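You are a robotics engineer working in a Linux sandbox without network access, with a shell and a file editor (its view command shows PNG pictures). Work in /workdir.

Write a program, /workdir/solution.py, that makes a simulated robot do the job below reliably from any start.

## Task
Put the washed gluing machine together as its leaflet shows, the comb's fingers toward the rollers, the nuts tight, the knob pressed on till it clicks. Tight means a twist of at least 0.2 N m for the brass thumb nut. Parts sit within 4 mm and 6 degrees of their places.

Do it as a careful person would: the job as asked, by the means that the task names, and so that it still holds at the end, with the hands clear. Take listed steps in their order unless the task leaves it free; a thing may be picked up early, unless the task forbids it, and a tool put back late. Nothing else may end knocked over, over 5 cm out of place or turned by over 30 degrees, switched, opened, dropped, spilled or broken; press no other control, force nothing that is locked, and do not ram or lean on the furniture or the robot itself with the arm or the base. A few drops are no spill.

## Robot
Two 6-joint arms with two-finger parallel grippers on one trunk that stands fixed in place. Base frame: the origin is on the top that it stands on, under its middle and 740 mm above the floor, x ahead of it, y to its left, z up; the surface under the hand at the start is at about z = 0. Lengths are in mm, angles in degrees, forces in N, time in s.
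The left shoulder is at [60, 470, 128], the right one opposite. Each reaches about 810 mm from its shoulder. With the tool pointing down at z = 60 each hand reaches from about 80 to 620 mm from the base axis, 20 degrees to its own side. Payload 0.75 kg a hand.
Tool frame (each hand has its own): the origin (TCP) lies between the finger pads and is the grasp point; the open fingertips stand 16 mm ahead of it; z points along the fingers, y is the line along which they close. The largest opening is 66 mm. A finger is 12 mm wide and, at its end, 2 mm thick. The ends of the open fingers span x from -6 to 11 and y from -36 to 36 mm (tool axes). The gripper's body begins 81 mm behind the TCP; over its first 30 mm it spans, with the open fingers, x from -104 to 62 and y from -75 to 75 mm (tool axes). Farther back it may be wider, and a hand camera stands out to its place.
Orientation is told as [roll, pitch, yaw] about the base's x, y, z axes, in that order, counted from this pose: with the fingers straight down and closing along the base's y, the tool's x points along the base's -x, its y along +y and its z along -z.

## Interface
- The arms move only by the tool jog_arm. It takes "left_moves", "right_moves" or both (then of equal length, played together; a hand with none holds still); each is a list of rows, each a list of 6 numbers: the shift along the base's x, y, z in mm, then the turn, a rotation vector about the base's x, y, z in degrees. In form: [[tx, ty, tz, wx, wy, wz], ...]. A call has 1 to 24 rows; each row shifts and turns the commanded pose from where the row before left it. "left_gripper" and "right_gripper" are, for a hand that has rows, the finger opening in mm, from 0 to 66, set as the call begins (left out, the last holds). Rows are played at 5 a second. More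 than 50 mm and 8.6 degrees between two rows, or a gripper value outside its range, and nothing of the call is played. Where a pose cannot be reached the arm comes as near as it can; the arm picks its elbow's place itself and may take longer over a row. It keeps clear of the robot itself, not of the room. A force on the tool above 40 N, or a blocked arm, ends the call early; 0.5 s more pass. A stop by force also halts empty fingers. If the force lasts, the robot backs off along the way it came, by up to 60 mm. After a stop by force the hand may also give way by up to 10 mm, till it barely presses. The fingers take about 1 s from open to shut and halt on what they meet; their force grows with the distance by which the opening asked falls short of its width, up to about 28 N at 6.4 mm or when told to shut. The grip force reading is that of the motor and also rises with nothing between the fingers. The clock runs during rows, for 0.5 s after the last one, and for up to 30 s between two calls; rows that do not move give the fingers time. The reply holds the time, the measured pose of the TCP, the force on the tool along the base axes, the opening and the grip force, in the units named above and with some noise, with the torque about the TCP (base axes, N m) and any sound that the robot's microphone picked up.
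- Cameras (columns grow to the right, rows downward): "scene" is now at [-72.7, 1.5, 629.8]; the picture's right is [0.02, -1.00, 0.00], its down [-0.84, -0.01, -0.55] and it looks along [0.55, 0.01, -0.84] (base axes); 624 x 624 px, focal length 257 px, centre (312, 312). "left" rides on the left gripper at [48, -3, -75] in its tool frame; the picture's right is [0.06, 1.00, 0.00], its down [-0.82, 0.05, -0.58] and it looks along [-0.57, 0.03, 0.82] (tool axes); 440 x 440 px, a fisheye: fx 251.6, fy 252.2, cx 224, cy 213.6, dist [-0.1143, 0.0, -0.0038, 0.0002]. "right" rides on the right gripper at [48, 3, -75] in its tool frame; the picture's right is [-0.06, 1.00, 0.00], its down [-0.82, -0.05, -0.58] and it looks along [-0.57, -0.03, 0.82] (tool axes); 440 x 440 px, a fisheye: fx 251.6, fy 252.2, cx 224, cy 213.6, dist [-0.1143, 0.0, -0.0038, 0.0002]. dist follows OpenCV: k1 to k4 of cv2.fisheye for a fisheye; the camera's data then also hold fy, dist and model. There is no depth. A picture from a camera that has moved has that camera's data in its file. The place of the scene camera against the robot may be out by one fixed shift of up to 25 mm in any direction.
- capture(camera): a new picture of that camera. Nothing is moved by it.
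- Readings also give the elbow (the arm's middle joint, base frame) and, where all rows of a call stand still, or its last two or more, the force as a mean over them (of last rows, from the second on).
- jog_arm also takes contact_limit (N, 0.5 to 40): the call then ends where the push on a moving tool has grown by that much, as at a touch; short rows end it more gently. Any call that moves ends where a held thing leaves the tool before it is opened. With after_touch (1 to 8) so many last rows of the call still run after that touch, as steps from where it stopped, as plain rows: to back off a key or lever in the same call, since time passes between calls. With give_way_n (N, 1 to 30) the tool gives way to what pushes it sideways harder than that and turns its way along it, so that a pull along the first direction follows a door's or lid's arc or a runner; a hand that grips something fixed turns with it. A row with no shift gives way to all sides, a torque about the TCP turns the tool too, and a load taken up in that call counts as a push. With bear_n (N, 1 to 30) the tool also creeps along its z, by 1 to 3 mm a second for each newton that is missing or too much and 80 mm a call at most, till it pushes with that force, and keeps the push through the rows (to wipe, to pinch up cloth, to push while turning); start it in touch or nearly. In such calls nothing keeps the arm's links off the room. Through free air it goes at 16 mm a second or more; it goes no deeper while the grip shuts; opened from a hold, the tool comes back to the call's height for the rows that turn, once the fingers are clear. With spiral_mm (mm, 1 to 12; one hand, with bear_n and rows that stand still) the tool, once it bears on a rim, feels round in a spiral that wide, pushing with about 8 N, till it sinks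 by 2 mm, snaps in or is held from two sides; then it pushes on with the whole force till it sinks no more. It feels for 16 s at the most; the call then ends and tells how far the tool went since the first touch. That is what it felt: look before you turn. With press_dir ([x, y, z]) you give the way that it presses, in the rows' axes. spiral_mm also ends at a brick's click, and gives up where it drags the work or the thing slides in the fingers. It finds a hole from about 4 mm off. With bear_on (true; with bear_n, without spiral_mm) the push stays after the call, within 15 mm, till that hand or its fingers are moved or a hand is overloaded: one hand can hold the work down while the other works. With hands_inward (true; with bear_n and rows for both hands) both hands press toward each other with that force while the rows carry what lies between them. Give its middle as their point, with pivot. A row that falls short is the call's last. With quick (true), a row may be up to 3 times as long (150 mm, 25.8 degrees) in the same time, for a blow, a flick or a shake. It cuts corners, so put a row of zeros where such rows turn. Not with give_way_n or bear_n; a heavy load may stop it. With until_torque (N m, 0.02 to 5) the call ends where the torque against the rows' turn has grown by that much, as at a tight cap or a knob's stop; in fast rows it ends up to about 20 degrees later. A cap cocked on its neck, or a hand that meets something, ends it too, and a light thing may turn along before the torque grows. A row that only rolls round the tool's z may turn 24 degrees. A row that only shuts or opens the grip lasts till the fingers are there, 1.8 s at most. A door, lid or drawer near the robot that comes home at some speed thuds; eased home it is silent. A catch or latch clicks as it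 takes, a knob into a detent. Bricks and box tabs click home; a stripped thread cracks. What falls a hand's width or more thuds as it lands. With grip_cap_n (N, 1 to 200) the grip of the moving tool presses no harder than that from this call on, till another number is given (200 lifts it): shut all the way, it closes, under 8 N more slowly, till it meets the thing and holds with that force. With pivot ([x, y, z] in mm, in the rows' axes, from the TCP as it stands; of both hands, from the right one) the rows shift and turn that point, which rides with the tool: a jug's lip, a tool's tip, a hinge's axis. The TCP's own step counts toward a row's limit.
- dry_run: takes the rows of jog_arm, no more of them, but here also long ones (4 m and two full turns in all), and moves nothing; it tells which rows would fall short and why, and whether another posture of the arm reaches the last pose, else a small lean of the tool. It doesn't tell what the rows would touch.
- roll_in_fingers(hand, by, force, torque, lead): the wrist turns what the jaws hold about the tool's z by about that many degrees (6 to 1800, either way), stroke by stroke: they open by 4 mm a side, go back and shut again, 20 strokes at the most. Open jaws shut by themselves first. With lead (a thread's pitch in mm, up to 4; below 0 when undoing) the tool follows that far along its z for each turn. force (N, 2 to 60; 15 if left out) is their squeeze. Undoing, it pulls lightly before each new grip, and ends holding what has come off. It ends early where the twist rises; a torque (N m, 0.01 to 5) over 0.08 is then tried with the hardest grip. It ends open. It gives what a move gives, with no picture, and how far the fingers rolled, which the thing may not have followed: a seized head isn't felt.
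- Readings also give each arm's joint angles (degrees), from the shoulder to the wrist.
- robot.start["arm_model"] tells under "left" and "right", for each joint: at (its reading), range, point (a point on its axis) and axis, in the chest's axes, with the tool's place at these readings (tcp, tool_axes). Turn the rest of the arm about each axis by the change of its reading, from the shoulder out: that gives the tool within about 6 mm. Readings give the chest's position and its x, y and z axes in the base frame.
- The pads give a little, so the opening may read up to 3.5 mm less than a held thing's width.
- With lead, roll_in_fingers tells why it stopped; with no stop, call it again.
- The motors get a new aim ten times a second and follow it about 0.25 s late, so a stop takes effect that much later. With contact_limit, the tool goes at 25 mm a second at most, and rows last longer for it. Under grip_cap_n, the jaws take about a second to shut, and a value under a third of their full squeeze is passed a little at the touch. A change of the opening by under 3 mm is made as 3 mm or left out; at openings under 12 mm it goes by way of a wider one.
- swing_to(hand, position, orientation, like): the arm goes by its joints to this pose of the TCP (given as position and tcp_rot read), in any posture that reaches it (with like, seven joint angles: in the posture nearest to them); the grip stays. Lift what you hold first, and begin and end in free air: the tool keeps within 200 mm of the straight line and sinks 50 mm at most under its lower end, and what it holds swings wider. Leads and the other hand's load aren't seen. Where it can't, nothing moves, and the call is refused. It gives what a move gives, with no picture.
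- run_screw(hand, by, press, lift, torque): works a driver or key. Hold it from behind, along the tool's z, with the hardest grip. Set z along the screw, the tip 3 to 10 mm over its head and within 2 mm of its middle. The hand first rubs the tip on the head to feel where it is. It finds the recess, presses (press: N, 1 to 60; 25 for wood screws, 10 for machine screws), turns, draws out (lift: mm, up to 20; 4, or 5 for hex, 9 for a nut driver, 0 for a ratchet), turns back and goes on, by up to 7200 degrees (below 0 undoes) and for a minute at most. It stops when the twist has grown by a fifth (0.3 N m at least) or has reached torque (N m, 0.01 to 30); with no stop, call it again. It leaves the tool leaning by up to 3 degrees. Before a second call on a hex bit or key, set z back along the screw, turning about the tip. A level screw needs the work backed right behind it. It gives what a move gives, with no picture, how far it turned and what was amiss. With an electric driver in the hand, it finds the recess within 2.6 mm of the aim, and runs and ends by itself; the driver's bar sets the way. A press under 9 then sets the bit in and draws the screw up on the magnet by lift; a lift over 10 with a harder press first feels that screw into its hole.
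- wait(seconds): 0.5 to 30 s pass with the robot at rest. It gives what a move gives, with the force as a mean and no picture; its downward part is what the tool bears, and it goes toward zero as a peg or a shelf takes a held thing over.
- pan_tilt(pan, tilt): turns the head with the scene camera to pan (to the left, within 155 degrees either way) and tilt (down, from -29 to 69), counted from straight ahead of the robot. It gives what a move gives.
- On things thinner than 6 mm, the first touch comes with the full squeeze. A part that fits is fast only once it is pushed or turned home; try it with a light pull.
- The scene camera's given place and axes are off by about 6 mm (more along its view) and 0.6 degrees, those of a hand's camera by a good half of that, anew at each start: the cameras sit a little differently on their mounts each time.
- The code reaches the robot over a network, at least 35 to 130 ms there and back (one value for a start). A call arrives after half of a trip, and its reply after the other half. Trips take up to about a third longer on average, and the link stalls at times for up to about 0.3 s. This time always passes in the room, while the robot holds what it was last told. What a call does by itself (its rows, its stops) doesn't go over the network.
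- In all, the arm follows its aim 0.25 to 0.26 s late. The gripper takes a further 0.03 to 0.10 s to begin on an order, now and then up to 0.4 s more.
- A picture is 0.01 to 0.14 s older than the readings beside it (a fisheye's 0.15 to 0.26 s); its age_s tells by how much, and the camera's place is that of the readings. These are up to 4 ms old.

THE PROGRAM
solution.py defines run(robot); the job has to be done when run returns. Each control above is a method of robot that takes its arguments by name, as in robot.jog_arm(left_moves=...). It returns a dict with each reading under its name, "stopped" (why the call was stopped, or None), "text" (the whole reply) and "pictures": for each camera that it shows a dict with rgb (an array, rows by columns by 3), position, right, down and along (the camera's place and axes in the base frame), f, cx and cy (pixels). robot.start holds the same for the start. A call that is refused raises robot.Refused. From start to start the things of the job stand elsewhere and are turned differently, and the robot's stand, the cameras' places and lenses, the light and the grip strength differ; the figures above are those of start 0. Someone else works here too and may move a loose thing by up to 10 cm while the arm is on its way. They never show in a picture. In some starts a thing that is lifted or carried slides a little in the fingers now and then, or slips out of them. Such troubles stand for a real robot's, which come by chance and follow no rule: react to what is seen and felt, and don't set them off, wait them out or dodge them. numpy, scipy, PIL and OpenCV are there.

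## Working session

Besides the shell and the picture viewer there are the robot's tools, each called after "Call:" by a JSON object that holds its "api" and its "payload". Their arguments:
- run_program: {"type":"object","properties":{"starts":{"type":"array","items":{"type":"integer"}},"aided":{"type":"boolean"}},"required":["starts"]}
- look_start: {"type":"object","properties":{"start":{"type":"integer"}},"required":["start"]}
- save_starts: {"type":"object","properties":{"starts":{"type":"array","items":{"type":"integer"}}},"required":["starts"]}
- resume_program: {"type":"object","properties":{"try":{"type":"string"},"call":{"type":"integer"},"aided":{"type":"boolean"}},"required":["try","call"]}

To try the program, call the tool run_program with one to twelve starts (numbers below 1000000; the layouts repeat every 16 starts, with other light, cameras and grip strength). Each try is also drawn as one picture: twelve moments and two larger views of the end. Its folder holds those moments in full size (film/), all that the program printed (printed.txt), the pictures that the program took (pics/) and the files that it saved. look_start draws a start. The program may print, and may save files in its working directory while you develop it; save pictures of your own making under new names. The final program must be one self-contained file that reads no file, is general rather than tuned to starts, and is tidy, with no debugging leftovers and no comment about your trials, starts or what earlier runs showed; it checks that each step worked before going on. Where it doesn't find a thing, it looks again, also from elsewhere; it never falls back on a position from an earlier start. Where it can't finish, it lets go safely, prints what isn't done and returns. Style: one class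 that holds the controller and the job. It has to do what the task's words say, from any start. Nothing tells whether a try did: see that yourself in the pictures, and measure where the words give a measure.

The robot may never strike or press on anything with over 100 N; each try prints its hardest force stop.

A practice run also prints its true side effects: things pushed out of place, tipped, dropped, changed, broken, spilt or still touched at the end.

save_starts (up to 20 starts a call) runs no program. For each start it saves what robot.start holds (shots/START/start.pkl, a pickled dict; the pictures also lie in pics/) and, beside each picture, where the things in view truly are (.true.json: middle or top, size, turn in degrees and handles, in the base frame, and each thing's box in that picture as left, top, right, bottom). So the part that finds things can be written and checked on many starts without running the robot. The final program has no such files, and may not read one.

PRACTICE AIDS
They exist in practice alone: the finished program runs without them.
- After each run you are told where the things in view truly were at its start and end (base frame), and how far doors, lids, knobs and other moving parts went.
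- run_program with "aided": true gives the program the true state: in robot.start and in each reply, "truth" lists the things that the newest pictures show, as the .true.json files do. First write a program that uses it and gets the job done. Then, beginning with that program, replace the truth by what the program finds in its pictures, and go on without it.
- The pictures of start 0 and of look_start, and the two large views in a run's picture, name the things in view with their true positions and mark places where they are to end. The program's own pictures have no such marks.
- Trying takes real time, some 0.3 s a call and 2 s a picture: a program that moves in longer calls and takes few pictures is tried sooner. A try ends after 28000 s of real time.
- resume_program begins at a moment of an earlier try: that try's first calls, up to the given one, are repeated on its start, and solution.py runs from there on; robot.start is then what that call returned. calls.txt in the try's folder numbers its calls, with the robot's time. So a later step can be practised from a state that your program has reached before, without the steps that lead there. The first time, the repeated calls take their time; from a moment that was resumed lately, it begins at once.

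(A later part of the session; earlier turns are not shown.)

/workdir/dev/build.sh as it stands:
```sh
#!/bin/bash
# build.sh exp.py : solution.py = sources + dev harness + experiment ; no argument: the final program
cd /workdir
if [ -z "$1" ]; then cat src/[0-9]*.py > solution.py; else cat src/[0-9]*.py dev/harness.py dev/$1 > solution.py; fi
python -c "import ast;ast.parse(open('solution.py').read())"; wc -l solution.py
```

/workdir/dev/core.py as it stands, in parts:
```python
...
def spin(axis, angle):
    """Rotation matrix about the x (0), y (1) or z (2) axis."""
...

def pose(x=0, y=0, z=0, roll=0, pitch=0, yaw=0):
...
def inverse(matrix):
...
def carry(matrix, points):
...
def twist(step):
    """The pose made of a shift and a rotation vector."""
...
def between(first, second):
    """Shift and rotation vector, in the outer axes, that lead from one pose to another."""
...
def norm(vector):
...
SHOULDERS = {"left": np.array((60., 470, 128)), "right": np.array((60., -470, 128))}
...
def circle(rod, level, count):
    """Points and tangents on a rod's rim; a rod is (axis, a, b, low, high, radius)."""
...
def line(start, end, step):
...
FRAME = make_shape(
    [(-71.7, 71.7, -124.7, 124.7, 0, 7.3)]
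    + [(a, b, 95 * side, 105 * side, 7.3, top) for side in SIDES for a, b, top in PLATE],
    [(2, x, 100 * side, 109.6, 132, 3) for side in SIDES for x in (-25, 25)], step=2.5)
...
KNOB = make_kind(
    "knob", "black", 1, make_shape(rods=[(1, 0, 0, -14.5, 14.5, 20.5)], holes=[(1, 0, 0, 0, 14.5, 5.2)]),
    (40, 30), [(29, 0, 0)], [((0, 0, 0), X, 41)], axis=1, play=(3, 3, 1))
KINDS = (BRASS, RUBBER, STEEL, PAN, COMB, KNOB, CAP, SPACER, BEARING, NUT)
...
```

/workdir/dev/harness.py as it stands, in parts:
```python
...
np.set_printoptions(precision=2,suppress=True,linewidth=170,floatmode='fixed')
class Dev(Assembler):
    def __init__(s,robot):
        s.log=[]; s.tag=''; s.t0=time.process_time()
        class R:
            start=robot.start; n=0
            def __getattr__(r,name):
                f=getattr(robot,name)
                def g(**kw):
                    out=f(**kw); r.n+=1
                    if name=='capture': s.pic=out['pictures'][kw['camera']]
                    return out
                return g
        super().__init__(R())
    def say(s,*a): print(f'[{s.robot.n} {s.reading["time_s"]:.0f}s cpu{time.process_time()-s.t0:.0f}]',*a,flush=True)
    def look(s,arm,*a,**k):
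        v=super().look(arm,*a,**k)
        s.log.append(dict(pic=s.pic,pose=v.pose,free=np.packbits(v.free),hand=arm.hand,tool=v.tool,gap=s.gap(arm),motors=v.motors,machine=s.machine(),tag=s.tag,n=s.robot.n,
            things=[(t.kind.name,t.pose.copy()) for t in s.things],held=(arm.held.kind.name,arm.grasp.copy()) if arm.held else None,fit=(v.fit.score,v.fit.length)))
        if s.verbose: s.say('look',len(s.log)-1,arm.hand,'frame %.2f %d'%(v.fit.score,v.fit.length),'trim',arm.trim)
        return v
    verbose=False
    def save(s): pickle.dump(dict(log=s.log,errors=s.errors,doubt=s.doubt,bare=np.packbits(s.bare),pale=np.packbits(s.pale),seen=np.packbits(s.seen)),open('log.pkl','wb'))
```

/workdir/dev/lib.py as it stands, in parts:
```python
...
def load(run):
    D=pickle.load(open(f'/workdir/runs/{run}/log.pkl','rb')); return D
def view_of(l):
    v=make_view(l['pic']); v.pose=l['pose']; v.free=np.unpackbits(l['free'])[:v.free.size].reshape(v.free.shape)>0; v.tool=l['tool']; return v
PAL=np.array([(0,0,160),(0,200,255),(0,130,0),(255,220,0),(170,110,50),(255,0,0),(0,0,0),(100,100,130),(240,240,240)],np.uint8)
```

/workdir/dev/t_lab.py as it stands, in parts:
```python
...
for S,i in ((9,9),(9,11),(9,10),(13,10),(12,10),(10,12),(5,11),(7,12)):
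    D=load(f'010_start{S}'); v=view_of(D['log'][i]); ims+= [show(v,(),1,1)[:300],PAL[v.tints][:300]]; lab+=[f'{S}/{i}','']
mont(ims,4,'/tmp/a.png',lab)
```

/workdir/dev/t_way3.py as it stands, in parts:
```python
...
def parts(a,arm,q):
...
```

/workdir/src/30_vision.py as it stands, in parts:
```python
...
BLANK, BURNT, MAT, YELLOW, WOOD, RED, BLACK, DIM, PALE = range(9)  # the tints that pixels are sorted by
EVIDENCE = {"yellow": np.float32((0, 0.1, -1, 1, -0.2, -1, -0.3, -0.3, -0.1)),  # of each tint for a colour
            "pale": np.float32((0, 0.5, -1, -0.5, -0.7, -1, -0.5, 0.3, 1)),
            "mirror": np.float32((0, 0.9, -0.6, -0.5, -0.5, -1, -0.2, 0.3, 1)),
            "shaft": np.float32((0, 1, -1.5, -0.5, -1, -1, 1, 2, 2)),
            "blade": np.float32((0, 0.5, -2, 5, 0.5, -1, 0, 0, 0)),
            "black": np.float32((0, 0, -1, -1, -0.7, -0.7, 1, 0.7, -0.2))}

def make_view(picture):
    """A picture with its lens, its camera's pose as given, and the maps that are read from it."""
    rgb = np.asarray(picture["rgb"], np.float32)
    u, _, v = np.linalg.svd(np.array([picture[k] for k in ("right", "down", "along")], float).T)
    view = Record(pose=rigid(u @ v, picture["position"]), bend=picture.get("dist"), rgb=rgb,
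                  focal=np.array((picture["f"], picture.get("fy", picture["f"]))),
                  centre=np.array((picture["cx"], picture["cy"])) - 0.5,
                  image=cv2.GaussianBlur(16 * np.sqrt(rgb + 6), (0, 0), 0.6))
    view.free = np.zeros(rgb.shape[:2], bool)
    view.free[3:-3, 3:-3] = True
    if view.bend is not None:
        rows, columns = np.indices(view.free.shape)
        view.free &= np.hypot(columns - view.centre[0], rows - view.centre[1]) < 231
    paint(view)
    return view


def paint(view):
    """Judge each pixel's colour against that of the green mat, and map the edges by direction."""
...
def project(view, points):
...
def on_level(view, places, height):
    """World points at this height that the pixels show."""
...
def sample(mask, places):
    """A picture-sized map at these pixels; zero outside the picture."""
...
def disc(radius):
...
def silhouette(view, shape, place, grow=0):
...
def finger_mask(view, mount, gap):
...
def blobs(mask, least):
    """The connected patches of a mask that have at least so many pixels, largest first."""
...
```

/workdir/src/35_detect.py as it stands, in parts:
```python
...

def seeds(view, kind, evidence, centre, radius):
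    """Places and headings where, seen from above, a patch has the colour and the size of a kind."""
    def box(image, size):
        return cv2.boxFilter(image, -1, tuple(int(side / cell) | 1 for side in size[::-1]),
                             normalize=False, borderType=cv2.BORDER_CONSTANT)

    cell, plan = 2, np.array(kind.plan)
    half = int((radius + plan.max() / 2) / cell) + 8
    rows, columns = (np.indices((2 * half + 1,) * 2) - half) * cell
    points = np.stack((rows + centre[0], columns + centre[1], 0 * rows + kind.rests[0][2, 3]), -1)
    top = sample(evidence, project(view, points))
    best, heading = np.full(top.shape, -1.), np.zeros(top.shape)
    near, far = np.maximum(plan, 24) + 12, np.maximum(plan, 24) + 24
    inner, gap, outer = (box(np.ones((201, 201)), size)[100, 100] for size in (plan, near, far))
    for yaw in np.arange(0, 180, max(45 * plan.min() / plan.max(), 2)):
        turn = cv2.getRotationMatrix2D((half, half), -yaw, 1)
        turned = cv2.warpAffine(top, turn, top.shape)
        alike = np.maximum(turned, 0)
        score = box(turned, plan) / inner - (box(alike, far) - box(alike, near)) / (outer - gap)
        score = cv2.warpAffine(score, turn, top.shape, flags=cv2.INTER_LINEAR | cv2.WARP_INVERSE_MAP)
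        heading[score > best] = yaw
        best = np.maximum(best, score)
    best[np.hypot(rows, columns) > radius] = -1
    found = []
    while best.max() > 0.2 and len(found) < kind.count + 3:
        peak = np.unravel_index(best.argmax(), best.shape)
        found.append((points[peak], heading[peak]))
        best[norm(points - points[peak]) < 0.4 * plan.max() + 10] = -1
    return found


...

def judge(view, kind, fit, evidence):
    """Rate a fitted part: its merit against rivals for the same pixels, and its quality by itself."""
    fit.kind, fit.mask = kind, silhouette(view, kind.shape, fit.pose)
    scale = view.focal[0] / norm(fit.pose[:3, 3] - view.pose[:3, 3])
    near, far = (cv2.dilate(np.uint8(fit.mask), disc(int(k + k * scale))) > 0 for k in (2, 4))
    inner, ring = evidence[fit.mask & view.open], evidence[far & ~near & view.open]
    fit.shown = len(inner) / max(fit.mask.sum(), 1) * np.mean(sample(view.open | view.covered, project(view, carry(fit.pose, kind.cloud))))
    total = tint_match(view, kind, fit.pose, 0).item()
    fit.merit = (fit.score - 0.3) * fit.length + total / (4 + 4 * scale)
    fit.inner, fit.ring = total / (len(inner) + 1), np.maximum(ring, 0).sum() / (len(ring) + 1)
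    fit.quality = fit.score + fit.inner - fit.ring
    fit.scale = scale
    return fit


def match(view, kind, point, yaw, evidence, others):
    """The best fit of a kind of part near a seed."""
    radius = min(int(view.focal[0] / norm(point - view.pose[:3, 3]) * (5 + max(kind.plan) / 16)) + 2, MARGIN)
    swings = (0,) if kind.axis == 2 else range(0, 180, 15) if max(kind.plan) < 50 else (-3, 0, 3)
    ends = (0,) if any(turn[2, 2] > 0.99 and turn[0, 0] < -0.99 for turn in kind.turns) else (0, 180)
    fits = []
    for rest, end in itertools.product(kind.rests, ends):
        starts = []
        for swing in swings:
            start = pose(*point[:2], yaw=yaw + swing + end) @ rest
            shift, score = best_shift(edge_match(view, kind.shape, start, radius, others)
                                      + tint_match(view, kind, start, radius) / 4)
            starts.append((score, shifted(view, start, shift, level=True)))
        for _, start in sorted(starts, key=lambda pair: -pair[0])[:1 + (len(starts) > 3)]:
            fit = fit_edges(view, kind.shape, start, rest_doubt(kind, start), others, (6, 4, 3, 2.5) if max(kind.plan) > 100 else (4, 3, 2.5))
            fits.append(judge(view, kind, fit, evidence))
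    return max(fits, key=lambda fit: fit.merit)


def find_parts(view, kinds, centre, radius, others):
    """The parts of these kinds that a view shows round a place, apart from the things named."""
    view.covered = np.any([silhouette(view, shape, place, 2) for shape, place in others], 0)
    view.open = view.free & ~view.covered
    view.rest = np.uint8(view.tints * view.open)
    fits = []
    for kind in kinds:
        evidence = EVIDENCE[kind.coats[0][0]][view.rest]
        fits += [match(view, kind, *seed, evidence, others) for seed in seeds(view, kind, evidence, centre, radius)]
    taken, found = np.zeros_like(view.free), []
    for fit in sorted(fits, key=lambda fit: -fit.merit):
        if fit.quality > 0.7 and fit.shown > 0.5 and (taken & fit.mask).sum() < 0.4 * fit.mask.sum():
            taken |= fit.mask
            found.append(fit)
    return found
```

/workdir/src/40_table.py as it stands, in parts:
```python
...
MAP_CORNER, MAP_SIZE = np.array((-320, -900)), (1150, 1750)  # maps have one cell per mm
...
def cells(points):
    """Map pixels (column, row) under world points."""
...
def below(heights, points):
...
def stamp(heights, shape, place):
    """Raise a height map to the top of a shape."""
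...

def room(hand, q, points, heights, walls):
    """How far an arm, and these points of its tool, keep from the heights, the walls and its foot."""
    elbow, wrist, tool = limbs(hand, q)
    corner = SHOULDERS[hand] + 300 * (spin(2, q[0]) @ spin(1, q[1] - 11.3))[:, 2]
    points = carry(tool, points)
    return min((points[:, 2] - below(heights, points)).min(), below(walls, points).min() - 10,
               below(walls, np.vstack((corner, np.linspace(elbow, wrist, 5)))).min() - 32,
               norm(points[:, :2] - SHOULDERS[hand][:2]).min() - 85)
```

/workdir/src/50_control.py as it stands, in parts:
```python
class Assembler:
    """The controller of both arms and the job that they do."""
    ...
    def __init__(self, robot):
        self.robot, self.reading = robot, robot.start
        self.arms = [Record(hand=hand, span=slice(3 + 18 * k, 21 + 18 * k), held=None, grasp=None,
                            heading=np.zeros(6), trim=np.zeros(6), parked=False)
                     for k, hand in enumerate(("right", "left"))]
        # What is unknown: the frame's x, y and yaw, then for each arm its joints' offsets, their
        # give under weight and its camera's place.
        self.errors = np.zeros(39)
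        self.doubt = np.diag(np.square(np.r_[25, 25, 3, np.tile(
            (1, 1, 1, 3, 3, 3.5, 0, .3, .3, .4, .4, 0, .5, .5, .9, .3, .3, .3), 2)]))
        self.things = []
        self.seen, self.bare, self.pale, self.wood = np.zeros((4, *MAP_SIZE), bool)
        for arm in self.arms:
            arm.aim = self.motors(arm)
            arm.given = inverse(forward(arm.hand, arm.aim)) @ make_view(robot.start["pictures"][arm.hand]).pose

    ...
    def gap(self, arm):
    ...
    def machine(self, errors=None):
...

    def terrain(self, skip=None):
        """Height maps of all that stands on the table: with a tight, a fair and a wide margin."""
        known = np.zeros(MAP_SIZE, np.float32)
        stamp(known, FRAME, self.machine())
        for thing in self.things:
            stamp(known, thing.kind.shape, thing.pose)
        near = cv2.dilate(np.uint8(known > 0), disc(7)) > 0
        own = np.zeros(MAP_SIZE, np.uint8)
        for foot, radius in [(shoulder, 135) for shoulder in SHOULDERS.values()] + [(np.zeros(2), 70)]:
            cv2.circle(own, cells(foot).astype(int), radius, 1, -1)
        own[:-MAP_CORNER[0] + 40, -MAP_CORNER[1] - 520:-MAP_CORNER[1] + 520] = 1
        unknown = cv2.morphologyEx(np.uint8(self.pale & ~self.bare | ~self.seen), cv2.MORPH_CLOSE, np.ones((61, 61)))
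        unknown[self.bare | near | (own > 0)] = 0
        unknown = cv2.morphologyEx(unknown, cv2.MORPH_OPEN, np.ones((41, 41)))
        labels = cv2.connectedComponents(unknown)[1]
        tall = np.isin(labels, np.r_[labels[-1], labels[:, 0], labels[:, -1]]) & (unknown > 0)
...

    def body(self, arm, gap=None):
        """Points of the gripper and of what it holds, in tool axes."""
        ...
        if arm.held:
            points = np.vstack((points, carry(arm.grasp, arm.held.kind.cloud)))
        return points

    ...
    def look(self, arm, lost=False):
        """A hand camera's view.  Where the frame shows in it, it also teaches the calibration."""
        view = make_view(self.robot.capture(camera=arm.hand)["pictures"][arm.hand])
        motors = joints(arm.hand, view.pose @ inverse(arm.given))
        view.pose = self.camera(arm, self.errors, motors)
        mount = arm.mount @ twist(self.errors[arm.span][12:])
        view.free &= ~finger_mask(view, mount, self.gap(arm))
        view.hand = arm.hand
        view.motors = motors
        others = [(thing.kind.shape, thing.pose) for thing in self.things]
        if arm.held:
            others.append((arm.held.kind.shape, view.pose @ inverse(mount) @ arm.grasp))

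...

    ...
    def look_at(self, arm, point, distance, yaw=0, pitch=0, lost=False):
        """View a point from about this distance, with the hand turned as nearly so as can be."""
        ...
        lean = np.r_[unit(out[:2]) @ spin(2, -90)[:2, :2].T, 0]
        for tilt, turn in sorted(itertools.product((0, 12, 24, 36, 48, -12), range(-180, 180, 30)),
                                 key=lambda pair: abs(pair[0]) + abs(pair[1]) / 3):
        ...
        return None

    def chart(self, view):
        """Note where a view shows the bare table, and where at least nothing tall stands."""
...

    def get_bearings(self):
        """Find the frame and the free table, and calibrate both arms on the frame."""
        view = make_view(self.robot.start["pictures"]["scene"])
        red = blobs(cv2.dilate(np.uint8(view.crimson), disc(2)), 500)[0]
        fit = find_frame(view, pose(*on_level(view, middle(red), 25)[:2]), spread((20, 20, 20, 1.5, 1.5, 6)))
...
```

View /tmp/a.png

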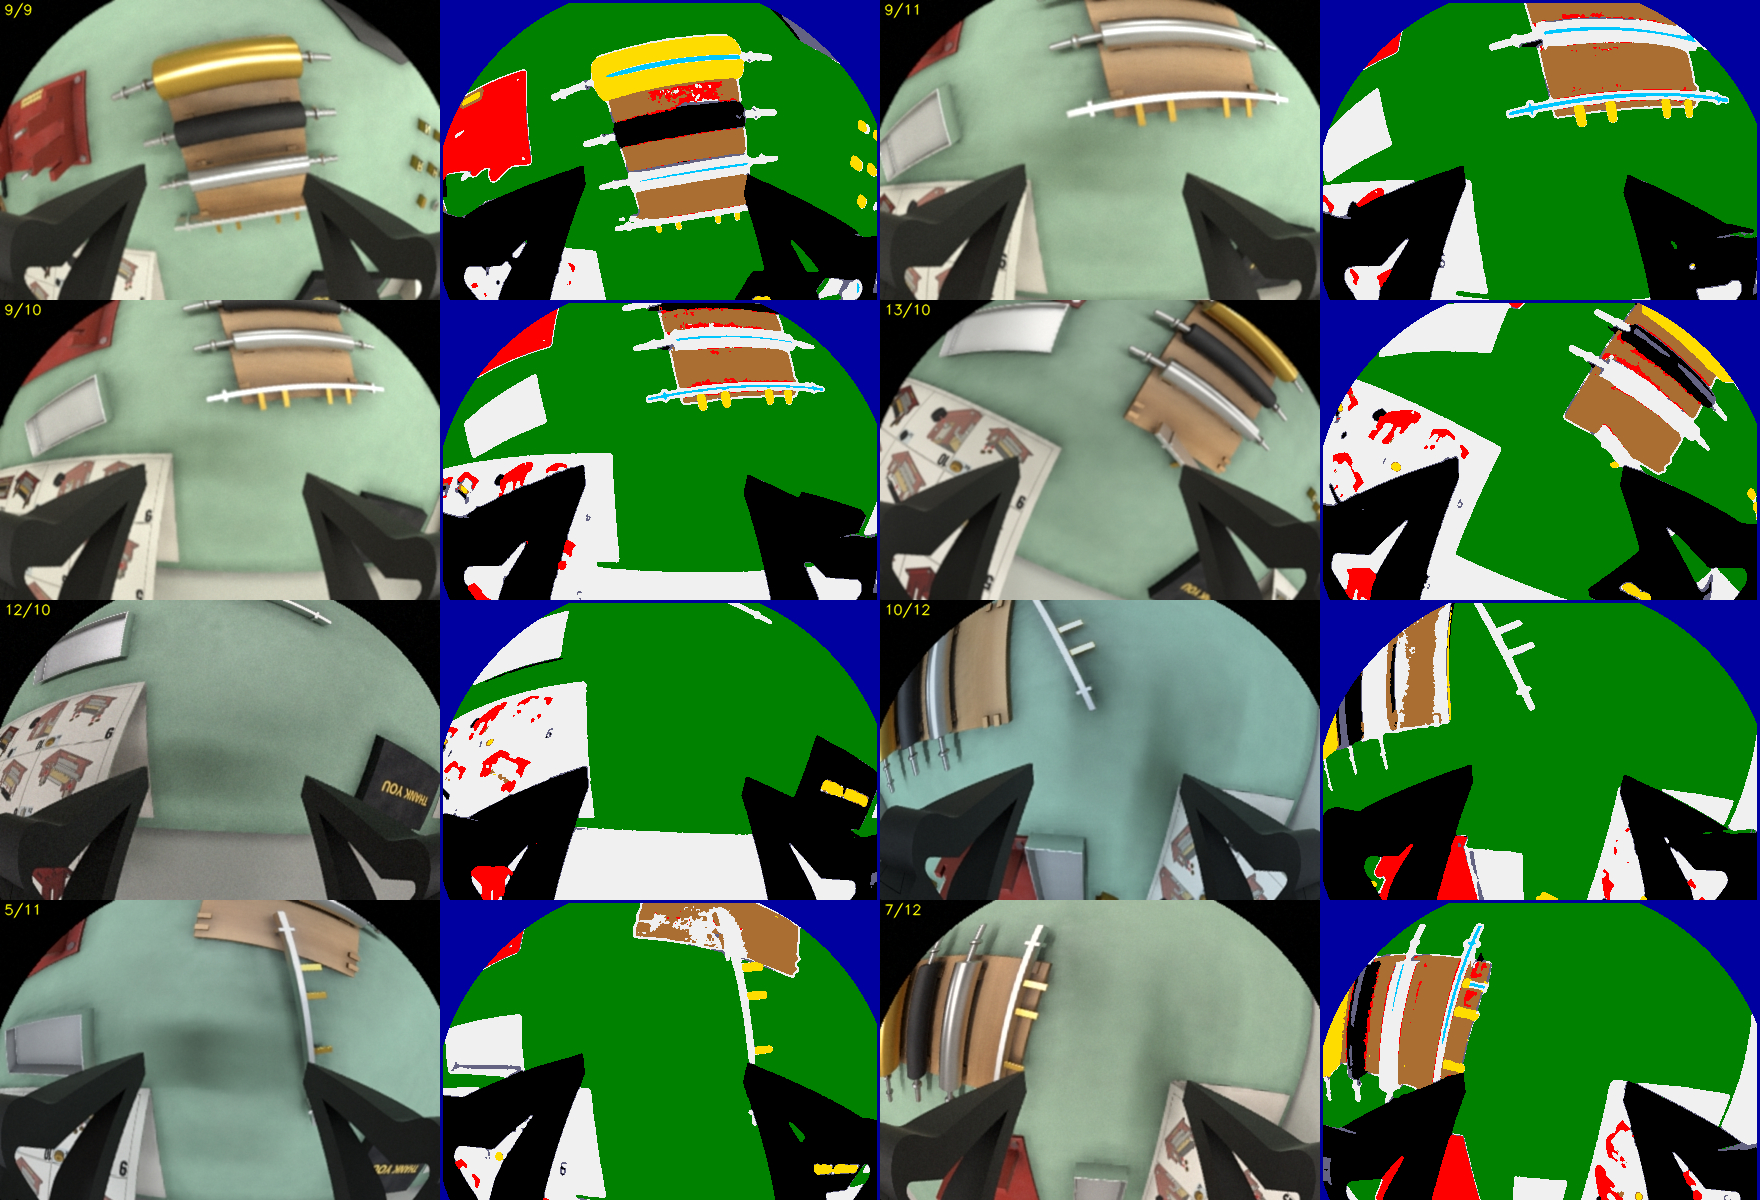

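```bash
cd /workdir && python - <<'EOF'
p='src/35_detect.py'; s=open(p).read()
s=s.replace('''        best[norm(points - points[peak]) < 0.4 * plan.max() + 10] = -1
''','''        offsets = (points - points[peak]) @ spin(2, heading[peak])
        best[(np.abs(offsets[..., :2]) < 0.3 * plan + 16).all(-1)] = -1
''')
s=s.replace("    return max(fits, key=lambda fit: fit.merit)","    return max(fits, key=lambda fit: fit.merit)")
s=s.replace("    fit.inner, fit.ring = total","    fit.merit *= np.clip(1.25 + carry(fit.pose, kind.cloud)[:, 2].min() / 20, 0.5, 1)\n    fit.inner, fit.ring = total")
s=s.replace("fit.quality = fit.score + fit.inner - fit.ring","fit.quality = fit.score + min(fit.inner, 0.9) - fit.ring")
s=s.replace("(5 + max(kind.plan) / 16)","(5 + max(kind.plan) / 9)")
open(p,'w').write(s)
EOF
cd dev && time python t_det2.py | sed 's/ | [^C]*C:/ C:/; s/ | .*//'
```

```text
0 9  S:368 286 m371 e0.51 q1.24 C:475 240 m420 e0.66 q1.54 z10 h-159 p-88
0 10  S:366 287 m455 e0.79 q1.57 C:475 241 m624 e0.81 q1.70 z9 h-158 p-88
0 11  S:366 287 m638 e0.85 q1.48 C:475 241 m785 e0.79 q1.68 z10 h-158 p-87
0 12  S:479 246 m485 e0.36 q0.89 C:473 240 m842 e0.84 q1.72 z9 h-158 p-91
3 9  S:284 273 m309 e0.40 q0.77 C:407 226 m456 e0.67 q1.52 z3 h-157 p-86
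3 10  S:405 213 m402 e0.45 q0.90 C:404 225 m573 e0.82 q1.54 z7 h-157 p-91
3 11  S:404 214 m544 e0.43 q0.79 C:404 225 m788 e0.83 q1.53 z7 h-157 p-91
3 12  S:404 238 m439 e0.31 q0.78 C:405 224 m679 e0.60 q1.44 z4 h23 p-86
5 9  S:318 280 m412 e0.43 q1.08 C:466 298 m394 e0.66 q1.54 z16 h108 p5
5 10  S: C:461 301 m510 e0.80 q1.47 z17 h108 p-12
5 11  S: C:385 275 m374 e0.65 q1.38 z21 h107 p-1
5 12  S:553 97 m259 e0.46 q0.78 C:463 299 m601 e0.85 q1.71 z19 h108 p-5
6 9  S:317 257 m452 e0.45 q1.24 C:321 260 m394 e0.47 q1.14 z22 h8 p-99
6 10  S:405 306 m395 e0.23 q0.85 C:405 331 m476 e0.67 q1.29 z12 h-175 p-89
6 11  S:404 313 m572 e0.19 q0.82 C:404 333 m726 e0.76 q1.38 z6 h-175 p-90
6 12  S:412 323 m447 e0.23 q0.85 C:405 332 m590 e0.58 q1.46 z6 h4 p-89
7 9  S:312 230 m432 e0.45 q1.21 C:317 229 m413 e0.54 q1.22 z15 h-16 p-99
7 10  S: C:368 213 m457 e0.91 q1.76 z23 h-17 p7
7 11  S:592 158 m308 e0.38 q0.94 C:369 213 m600 e0.89 q1.76 z24 h-17 p8
7 12  S:311 230 m410 e0.75 q1.41 C:296 216 m323 e0.63 q1.39 z14 h164 p55
9 9  S:366 297 m383 e0.42 q1.15 C:247 245 m483 e0.41 q1.28 z35 h15 p-1
9 10  S:367 299 m331 e0.56 q1.16 C:425 314 m559 e0.80 q1.65 z20 h15 p-5
9 11  S:366 299 m481 e0.49 q1.23 C:426 315 m729 e0.77 q1.63 z21 h15 p-8
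9 12  S:366 298 m473 e0.66 q1.45 C:424 313 m526 e0.85 q1.71 z20 h15 p5
10 9  S:284 194 m416 e0.60 q0.85 C:396 236 m238 e0.70 q1.17 z12 h26 p0
10 10  S:545 -6 m225 e0.30 q0.85 C:397 237 m373 e0.87 q1.59 z11 h26 p1
10 11  S: C:399 238 m619 e0.84 q1.74 z9 h26 p-9
10 12  S: C:397 236 m252 e0.93 q1.59 z11 h26 p7
12 9  S:173 187 m340 e0.79 q1.41 C:294 232 m676 e0.90 q1.78 z13 h164 p10
12 10  S: C:
12 11  S: C:292 233 m472 e0.89 q1.61 z11 h163 p-4
12 12  S:175 187 m248 e0.81 q1.37 C:294 233 m478 e0.82 q1.72 z11 h163 p0
13 9  S:455 351 m166 e0.42 q0.86 C:247 293 m470 e0.40 q1.22 z26 h-173 p-4
13 10  S:375 313 m445 e0.50 q1.39 C:376 312 m318 e0.43 q1.10 z21 h-174 p-91
13 11  S:377 311 m691 e0.65 q1.48 C:378 312 m494 e0.51 q1.15 z16 h6 p137
13 12  S:377 310 m599 e0.62 q1.48 C:474 388 m528 e0.70 q1.59 z19 h-13 p42
14 9  S:270 263 m502 e0.65 q1.25 C:406 292 m468 e0.70 q1.59 z18 h96 p-1
14 10  S: C:406 295 m551 e0.80 q1.60 z14 h96 p-8
14 11  S:496 153 m334 e0.34 q0.91 C:406 293 m557 e0.71 q1.54 z18 h96 p1
14 12  S:269 263 m540 e0.77 q1.48 C:407 293 m800 e0.86 q1.57 z18 h96 p-0
real	1m55.519s
user	3m46.123s
sys	0m0.124s
```

```bash
cd /workdir && free -g | head -2 && python - <<'EOF'
p='src/50_control.py'; s=open(p).read()
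s=s.replace("        self.things = []\n","        self.loose, self.fitted = [], []\n")
s=s.replace("self.seen, self.bare, self.pale, self.wood = np.zeros((4, *MAP_SIZE), bool)","self.seen, self.bare, self.pale, self.clutter = np.zeros((4, *MAP_SIZE), bool)\n        self.walls = None")
a=s.index('    def terrain(self, skip=None):'); b=s.index('    def body(self, arm')
s=s[:a]+'''    def standing(self):
        """Shapes and poses of the frame and of what has been fitted to it."""
        return [(FRAME, self.machine())] + [(part.kind.shape, self.machine() @ part.seat) for part in self.fitted]

    def terrain(self, skip=None):
        """Height maps of all that stands on the table: with a tight, a fair and a wide margin."""
        heights = np.float32(14 * cv2.morphologyEx(np.uint8(self.clutter), cv2.MORPH_OPEN, np.ones((9, 9))))
        for shape, place in self.standing() + [(p.kind.shape, p.pose) for p in self.loose if p is not skip]:
            stamp(heights, shape, place)
        tight, fair, wide = (cv2.dilate(heights, disc(margin)) for margin in (2, 6, 12))
        return Record(tight=tight, fair=fair, wide=wide, walls=self.walls)

'''+s[b:]
s=s.replace("        others = [(thing.kind.shape, thing.pose) for thing in self.things]\n","        others = self.standing()[1:] + [(part.kind.shape, part.pose) for part in self.loose]\n")
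s=s.replace("arm.held.kind.","arm.held.")
s=s.replace("(0, 12, 24, 36, 48, -12)","(0, 12, 24, 36, 48, -12, -24, -36)")
a=s.index('    def chart(self, view):'); b=s.index('    def get_bearings')
s=s[:a]+'''    def chart(self, view, parts=None):
        """Note where a view shows the bare table, walls, and things other than these parts."""
        rows, columns = np.indices(np.array(MAP_SIZE) // 2) * 2 + 0.5
        points = np.stack((rows + MAP_CORNER[0], columns + MAP_CORNER[1], 0 * rows), -1)
        places, slant = project(view, points), norm(points - view.pose[:3, 3]) / view.pose[2, 3]

        def charted(mask, most=2.2):
            return np.kron(sample(mask, places) & (slant < most), np.ones((2, 2), bool))

        green = np.any([view.free & False] + blobs(view.tints == MAT, 400), 0)
        self.seen |= charted(view.tints > BURNT)
        self.bare |= charted(green)
        self.pale |= charted(np.isin(view.tints, (PALE, DIM)))
        self.walls = wall_distance(self.pale & ~self.bare | ~self.seen, self.bare, self.machine())
        if parts is not None:
            known = np.any([silhouette(view, shape, place, 4) for shape, place in self.standing() + parts], 0)
            self.clutter &= ~charted(view.tints == MAT)
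            self.clutter |= charted((view.tints > MAT) & ~known, 1.25)

    def scan(self, view, centre, radius, kinds=KINDS):
        """Bring the list of loose parts up to date round a place.  Gives what this view shows there."""
        def rank(part):
            return (part.quality - 0.7) * part.shown * math.sqrt(part.scale)

        middle_y = self.machine()[1, 3]
        fits = [fit for fit in find_parts(view, kinds, centre, radius, self.standing())
                if on_table(carry(fit.pose, fit.kind.cloud), self.walls) and fit.pose[1, 3] < middle_y + 440]
        news = list(fits)
        for part in list(self.loose):
            now = judge(view, part.kind, Record(pose=part.pose, score=0, length=0))
            rivals = [fit for fit in news if (fit.mask & now.mask).sum() > 0.4 * min(fit.mask.sum(), now.mask.sum())
                      or fit.kind is part.kind and norm(between(fit.pose, part.pose)[:3]) < 0.5 * min(fit.kind.plan) + 10]
            gone = now.shown > 0.7 and now.inner < -0.35 and norm(part.pose[:2, 3] - centre[:2]) < radius
            if gone or any(rank(fit) > 0.8 * rank(part) for fit in rivals):
                self.loose = [other for other in self.loose if other is not part]
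            else:
                news = [fit for fit in news if not any(fit is rival for rival in rivals)]
        self.loose += news
        self.chart(view, [(part.kind.shape, part.pose) for part in self.loose + fits])
        return fits

    def survey(self, distance=290, yaw=0, kinds=KINDS):
        """Look the table over for loose parts."""
        middle_y = self.machine()[1, 3]
        spots = np.stack(np.meshgrid(np.arange(0, 640, 30), np.arange(-600, middle_y + 420, 30), 10.), -1).reshape(-1, 3)
        inward = np.abs(carry(inverse(self.machine()), spots)[:, :2]) - (60, 110)
        spots = spots[[on_table(spot[None], self.walls) for spot in spots] & (inward > 0).any(1)]
        for arm in self.arms[::-1]:
            while True:
                mine = spots[(spots[:, 1] > middle_y + 60) == (arm.hand == "left")]
                crowd = (np.abs(mine[:, None] - spots) < (0.3 * distance, 0.5 * distance, 1)).all(2).sum(1)
                if not len(mine) or crowd.max() < 3:
                    break
                point = mine[crowd.argmax()]
                view = self.look_at(arm, point, distance, yaw)
                done = norm(spots - point) < 50
                if view:
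                    self.scan(view, point, 0.75 * distance, kinds)
                    clear = cv2.erode(np.uint8(view.free), disc(18)) & view.open
                    done |= (norm(spots - point) < 0.7 * distance) & (sample(clear, project(view, spots)) > 0)
                spots = spots[~done]

'''+s[b:]
s=s.replace("np.uint8(view.crimson)","np.uint8(view.tints == RED)")
open(p,'w').write(s)

p='src/40_table.py'; s=open(p).read()
s=s.replace('''def room(hand''','''def wall_distance(unknown, bare, machine):
    """Map of the distance to what is tall: the leaflet, the walls, the mast and all that lies unseen."""
    own = np.zeros(MAP_SIZE, np.uint8)
    for foot, radius in [(shoulder, 135) for shoulder in SHOULDERS.values()] + [(np.zeros(2), 70), (machine[:3, 3], 170)]:
        cv2.circle(own, cells(foot).astype(int), radius, 1, -1)
    own[:-MAP_CORNER[0] + 40, -MAP_CORNER[1] - 520:-MAP_CORNER[1] + 520] = 1
    unknown = cv2.morphologyEx(np.uint8(unknown), cv2.MORPH_CLOSE, np.ones((61, 61)))
    unknown[bare | (own > 0)] = 0
    unknown = cv2.morphologyEx(unknown, cv2.MORPH_OPEN, np.ones((41, 41)))
    labels = cv2.connectedComponents(unknown)[1]
    tall = np.uint8(np.isin(labels, np.r_[labels[-1], labels[:, 0], labels[:, -1]]) & (unknown > 0))
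    cv2.line(tall, cells(np.zeros(2)).astype(int), cells(np.array((-90, 0))).astype(int), 1, 50)
    return sum(sign * cv2.distanceTransform(mask, cv2.DIST_L2, 5) for sign, mask in ((1, 1 - tall), (-1, tall)))


def on_table(points, walls):
    """Whether a part with these points can be one of ours: off the walls and off the robot's feet."""
    middle = points.mean(0)[:2]
    return bool(below(walls, middle) > 0 and middle[0] > -30 and norm(middle) > 55
                and all(norm(middle - foot[:2]) > 115 for foot in SHOULDERS.values()))


def room(hand''')
open(p,'w').write(s)

p='src/35_detect.py'; s=open(p).read()
s=s.replace("def judge(view, kind, fit, evidence):","def judge(view, kind, fit):").replace("judge(view, kind, fit, evidence)","judge(view, kind, fit)")
s=s.replace("    inner, ring = evidence[fit.mask & view.open], evidence[far & ~near & view.open]","    inner, ring = (EVIDENCE[kind.coats[0][0]][view.tints[mask & view.open]] for mask in (fit.mask, far & ~near))")
s=s.replace("def match(view, kind, point, yaw, evidence, others):","def match(view, kind, point, yaw, others):").replace("*seed, evidence, others)","*seed, others)")
s=s.replace("        evidence = EVIDENCE[kind.coats[0][0]][view.rest]\n","").replace("seeds(view, kind, evidence, centre, radius)","seeds(view, kind, centre, radius)").replace("sample(evidence, project","sample(EVIDENCE[kind.coats[0][0]][view.rest], project")
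s=s.replace("fit.quality > 0.7","fit.quality > 1")
open(p,'w').write(s)
p='src/30_vision.py'; s=open(p).read()
s=s.replace("    paint(view)\n    return view","    if fingers:\n        view.free &= ~finger_mask(view, *fingers)\n    paint(view)\n    return view").replace("def make_view(picture):","def make_view(picture, fingers=None):")
open(p,'w').write(s)
p='src/50_control.py'; s=open(p).read()
s=s.replace('''        view = make_view(self.robot.capture(camera=arm.hand)["pictures"][arm.hand])
''','''        mount = arm.mount @ twist(self.errors[arm.span][12:])
        view = make_view(self.robot.capture(camera=arm.hand)["pictures"][arm.hand], (mount, self.gap(arm)))
''').replace('''        mount = arm.mount @ twist(self.errors[arm.span][12:])
        view.free &= ~finger_mask(view, mount, self.gap(arm))
''','')
open(p,'w').write(s)
p='dev/harness.py'; s=open(p).read()
s=s.replace("things=[(t.kind.name,t.pose.copy()) for t in s.things],held=(arm.held.kind.name,","things=[(t.kind.name,t.pose.copy()) for t in s.loose],fitted=[(t.kind.name,t.seat) for t in s.fitted],held=(arm.held.name,")
s=s.replace("    verbose=False\n","""    verbose=False
    def scan(s,v,c,r,*a):
        F=super().scan(v,c,r,*a); s.log[-1].update(centre=c,radius=r,found=[(f.kind.name,f.pose.copy(),f.quality) for f in F]); return F
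    def census(s): return ' '.join('%s%s(%.0f,%.0f,%.1f)'%(t.kind.name[:3],'v' if t.pose[2,2]<-.5 else '',*t.pose[:2,3],t.quality) for t in sorted(s.loose,key=lambda t:t.kind.name))
    def count(s): return ' '.join('%s:%d'%(k.name[:4],n) for k in KINDS for n in [sum(t.kind is k for t in s.loose)] if n!=k.count) or 'complete'
""")
s=s.replace("seen=np.packbits(s.seen))","seen=np.packbits(s.seen),clutter=np.packbits(s.clutter),loose=[(t.kind.name,t.pose,t.quality,t.scale,t.shown) for t in s.loose],mounts=[getattr(a,'mount',None) for a in s.arms])")
s=s.replace("class Dev(","cv2.setNumThreads(0)\ndef guarded(robot,body):\n    import traceback\n    a=Dev(robot)\n    try: body(a)\n    except Exception as e:\n        a.say('EXC',repr(e)[:300],[f'{f.name}:{f.lineno}' for f in traceback.extract_tb(e.__traceback__)][2:])\n    finally: a.save()\nclass Dev(")
open(p,'w').write(s)
EOF
cat > dev/e_survey.py <<'EOF'
def body(a):
    a.get_bearings(); a.survey()
    a.say(len(a.log),'views',a.count())
    for t in a.loose:
        if t.kind is KNOB:
            for yaw,pitch in ((90,35),(-90,-35),(0,0)):
                a.tag='knob'; a.look_at(a.arms[0],t.pose[:3,3],150,yaw,0)
            break
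def run(robot): guarded(robot,body)
EOF
dev/build.sh e_survey.py; sed -i 's/PAL\[v.tints\]/PAL[v.tints]/; s/^def view_of.*/def view_of(l):/' dev/lib.py; python - <<'EOF'
p='/workdir/dev/lib.py'; s=open(p).read()
s=s.replace("v.tool=l['tool']; return v","v.tool=l['tool']; paint(v); return v")
s+="KIND={k.name:k for k in KINDS}\n"
open(p,'w').write(s)
EOF
cd dev && python - <<'EOF'
from lib import *
import time
D=load('010_start0'); st=pickle.load(open('/workdir/shots/0/start.pkl','rb'))
class R: start=st
a=Assembler(R()); a.errors=D['errors']
v=make_view(st['pictures']['scene']); a.chart(v)
for l in D['log'][8:]:
    v=view_of(l); t=time.time(); F=a.scan(v,on_level(v,(224,110),0),220); print(len(F),len(a.loose),round(time.time()-t,1),end='; ')
print([ (t.kind.name,t.pose[:2,3].round().tolist(),round(t.quality,2)) for t in a.loose])
EOF
```

```text
               total        used        free      shared  buff/cache   available
Mem:               3           0           3           0           0           3
1191 solution.py
4 4 2.3; 4 5 2.5; 4 6 2.4; 2 6 1.9; 2 6 2.4; 4 10 1.6; 2 11 1.2; 8 15 1.3; 5 16 2.2; 5 18 2.1; 5 18 2.1; [('brass roller', [236.0, 281.0], np.float64(1.7)), ('rubber roller', [306.0, 284.0], np.float64(1.69)), ('steel roller', [366.0, 287.0], np.float64(1.48)), ('comb', [473.0, 240.0], np.float64(1.72)), ('bearing', [159.0, 72.0], np.float64(1.58)), ('nut', [156.0, -28.0], np.float64(1.57)), ('spacer', [216.0, -170.0], np.float64(1.59)), ('cap bar', [215.0, -260.0], np.float64(1.17)), ('bearing', [226.0, -337.0], np.float64(1.49)), ('pan', [495.0, -83.0], np.float64(1.01)), ('knob', [371.0, -270.0], np.float64(1.25)), ('bearing', [407.0, -185.0], np.float64(1.61)), ('nut', [394.0, 38.0], np.float64(1.48)), ('cap bar', [398.0, -490.0], np.float64(1.24)),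 ('spacer', [394.0, -393.0], np.float64(1.69)), ('nut', [460.0, -272.0], np.float64(1.61)), ('bearing', [300.0, -322.0], np.float64(1.6)), ('nut', [265.0, -402.0], np.float64(1.48))]
```

```bash
cd /workdir && df -h . | tail -1 && du -sh runs && python - <<'EOF'
p='dev/harness.py'; s=open(p).read()
s=s.replace("s.log.append(dict(pic=s.pic,","with open('pics.pkl','ab') as f: pickle.dump(s.pic,f)\n        s.log.append(dict(")
open(p,'w').write(s)
p='dev/lib.py'; s=open(p).read()
s=s.replace("""'rb')); return D""","""'rb'))
    if D['log'] and 'pic' not in D['log'][0]:
        f=open(f'/workdir/runs/{run}/pics.pkl','rb')
        for l in D['log']: l['pic']=pickle.load(f)
    return D""")
open(p,'w').write(s)
EOF
dev/build.sh e_survey.py
```

```text
/dev/vda        252G  2.0G   80G   3% /
435M	runs
1192 solution.py
```

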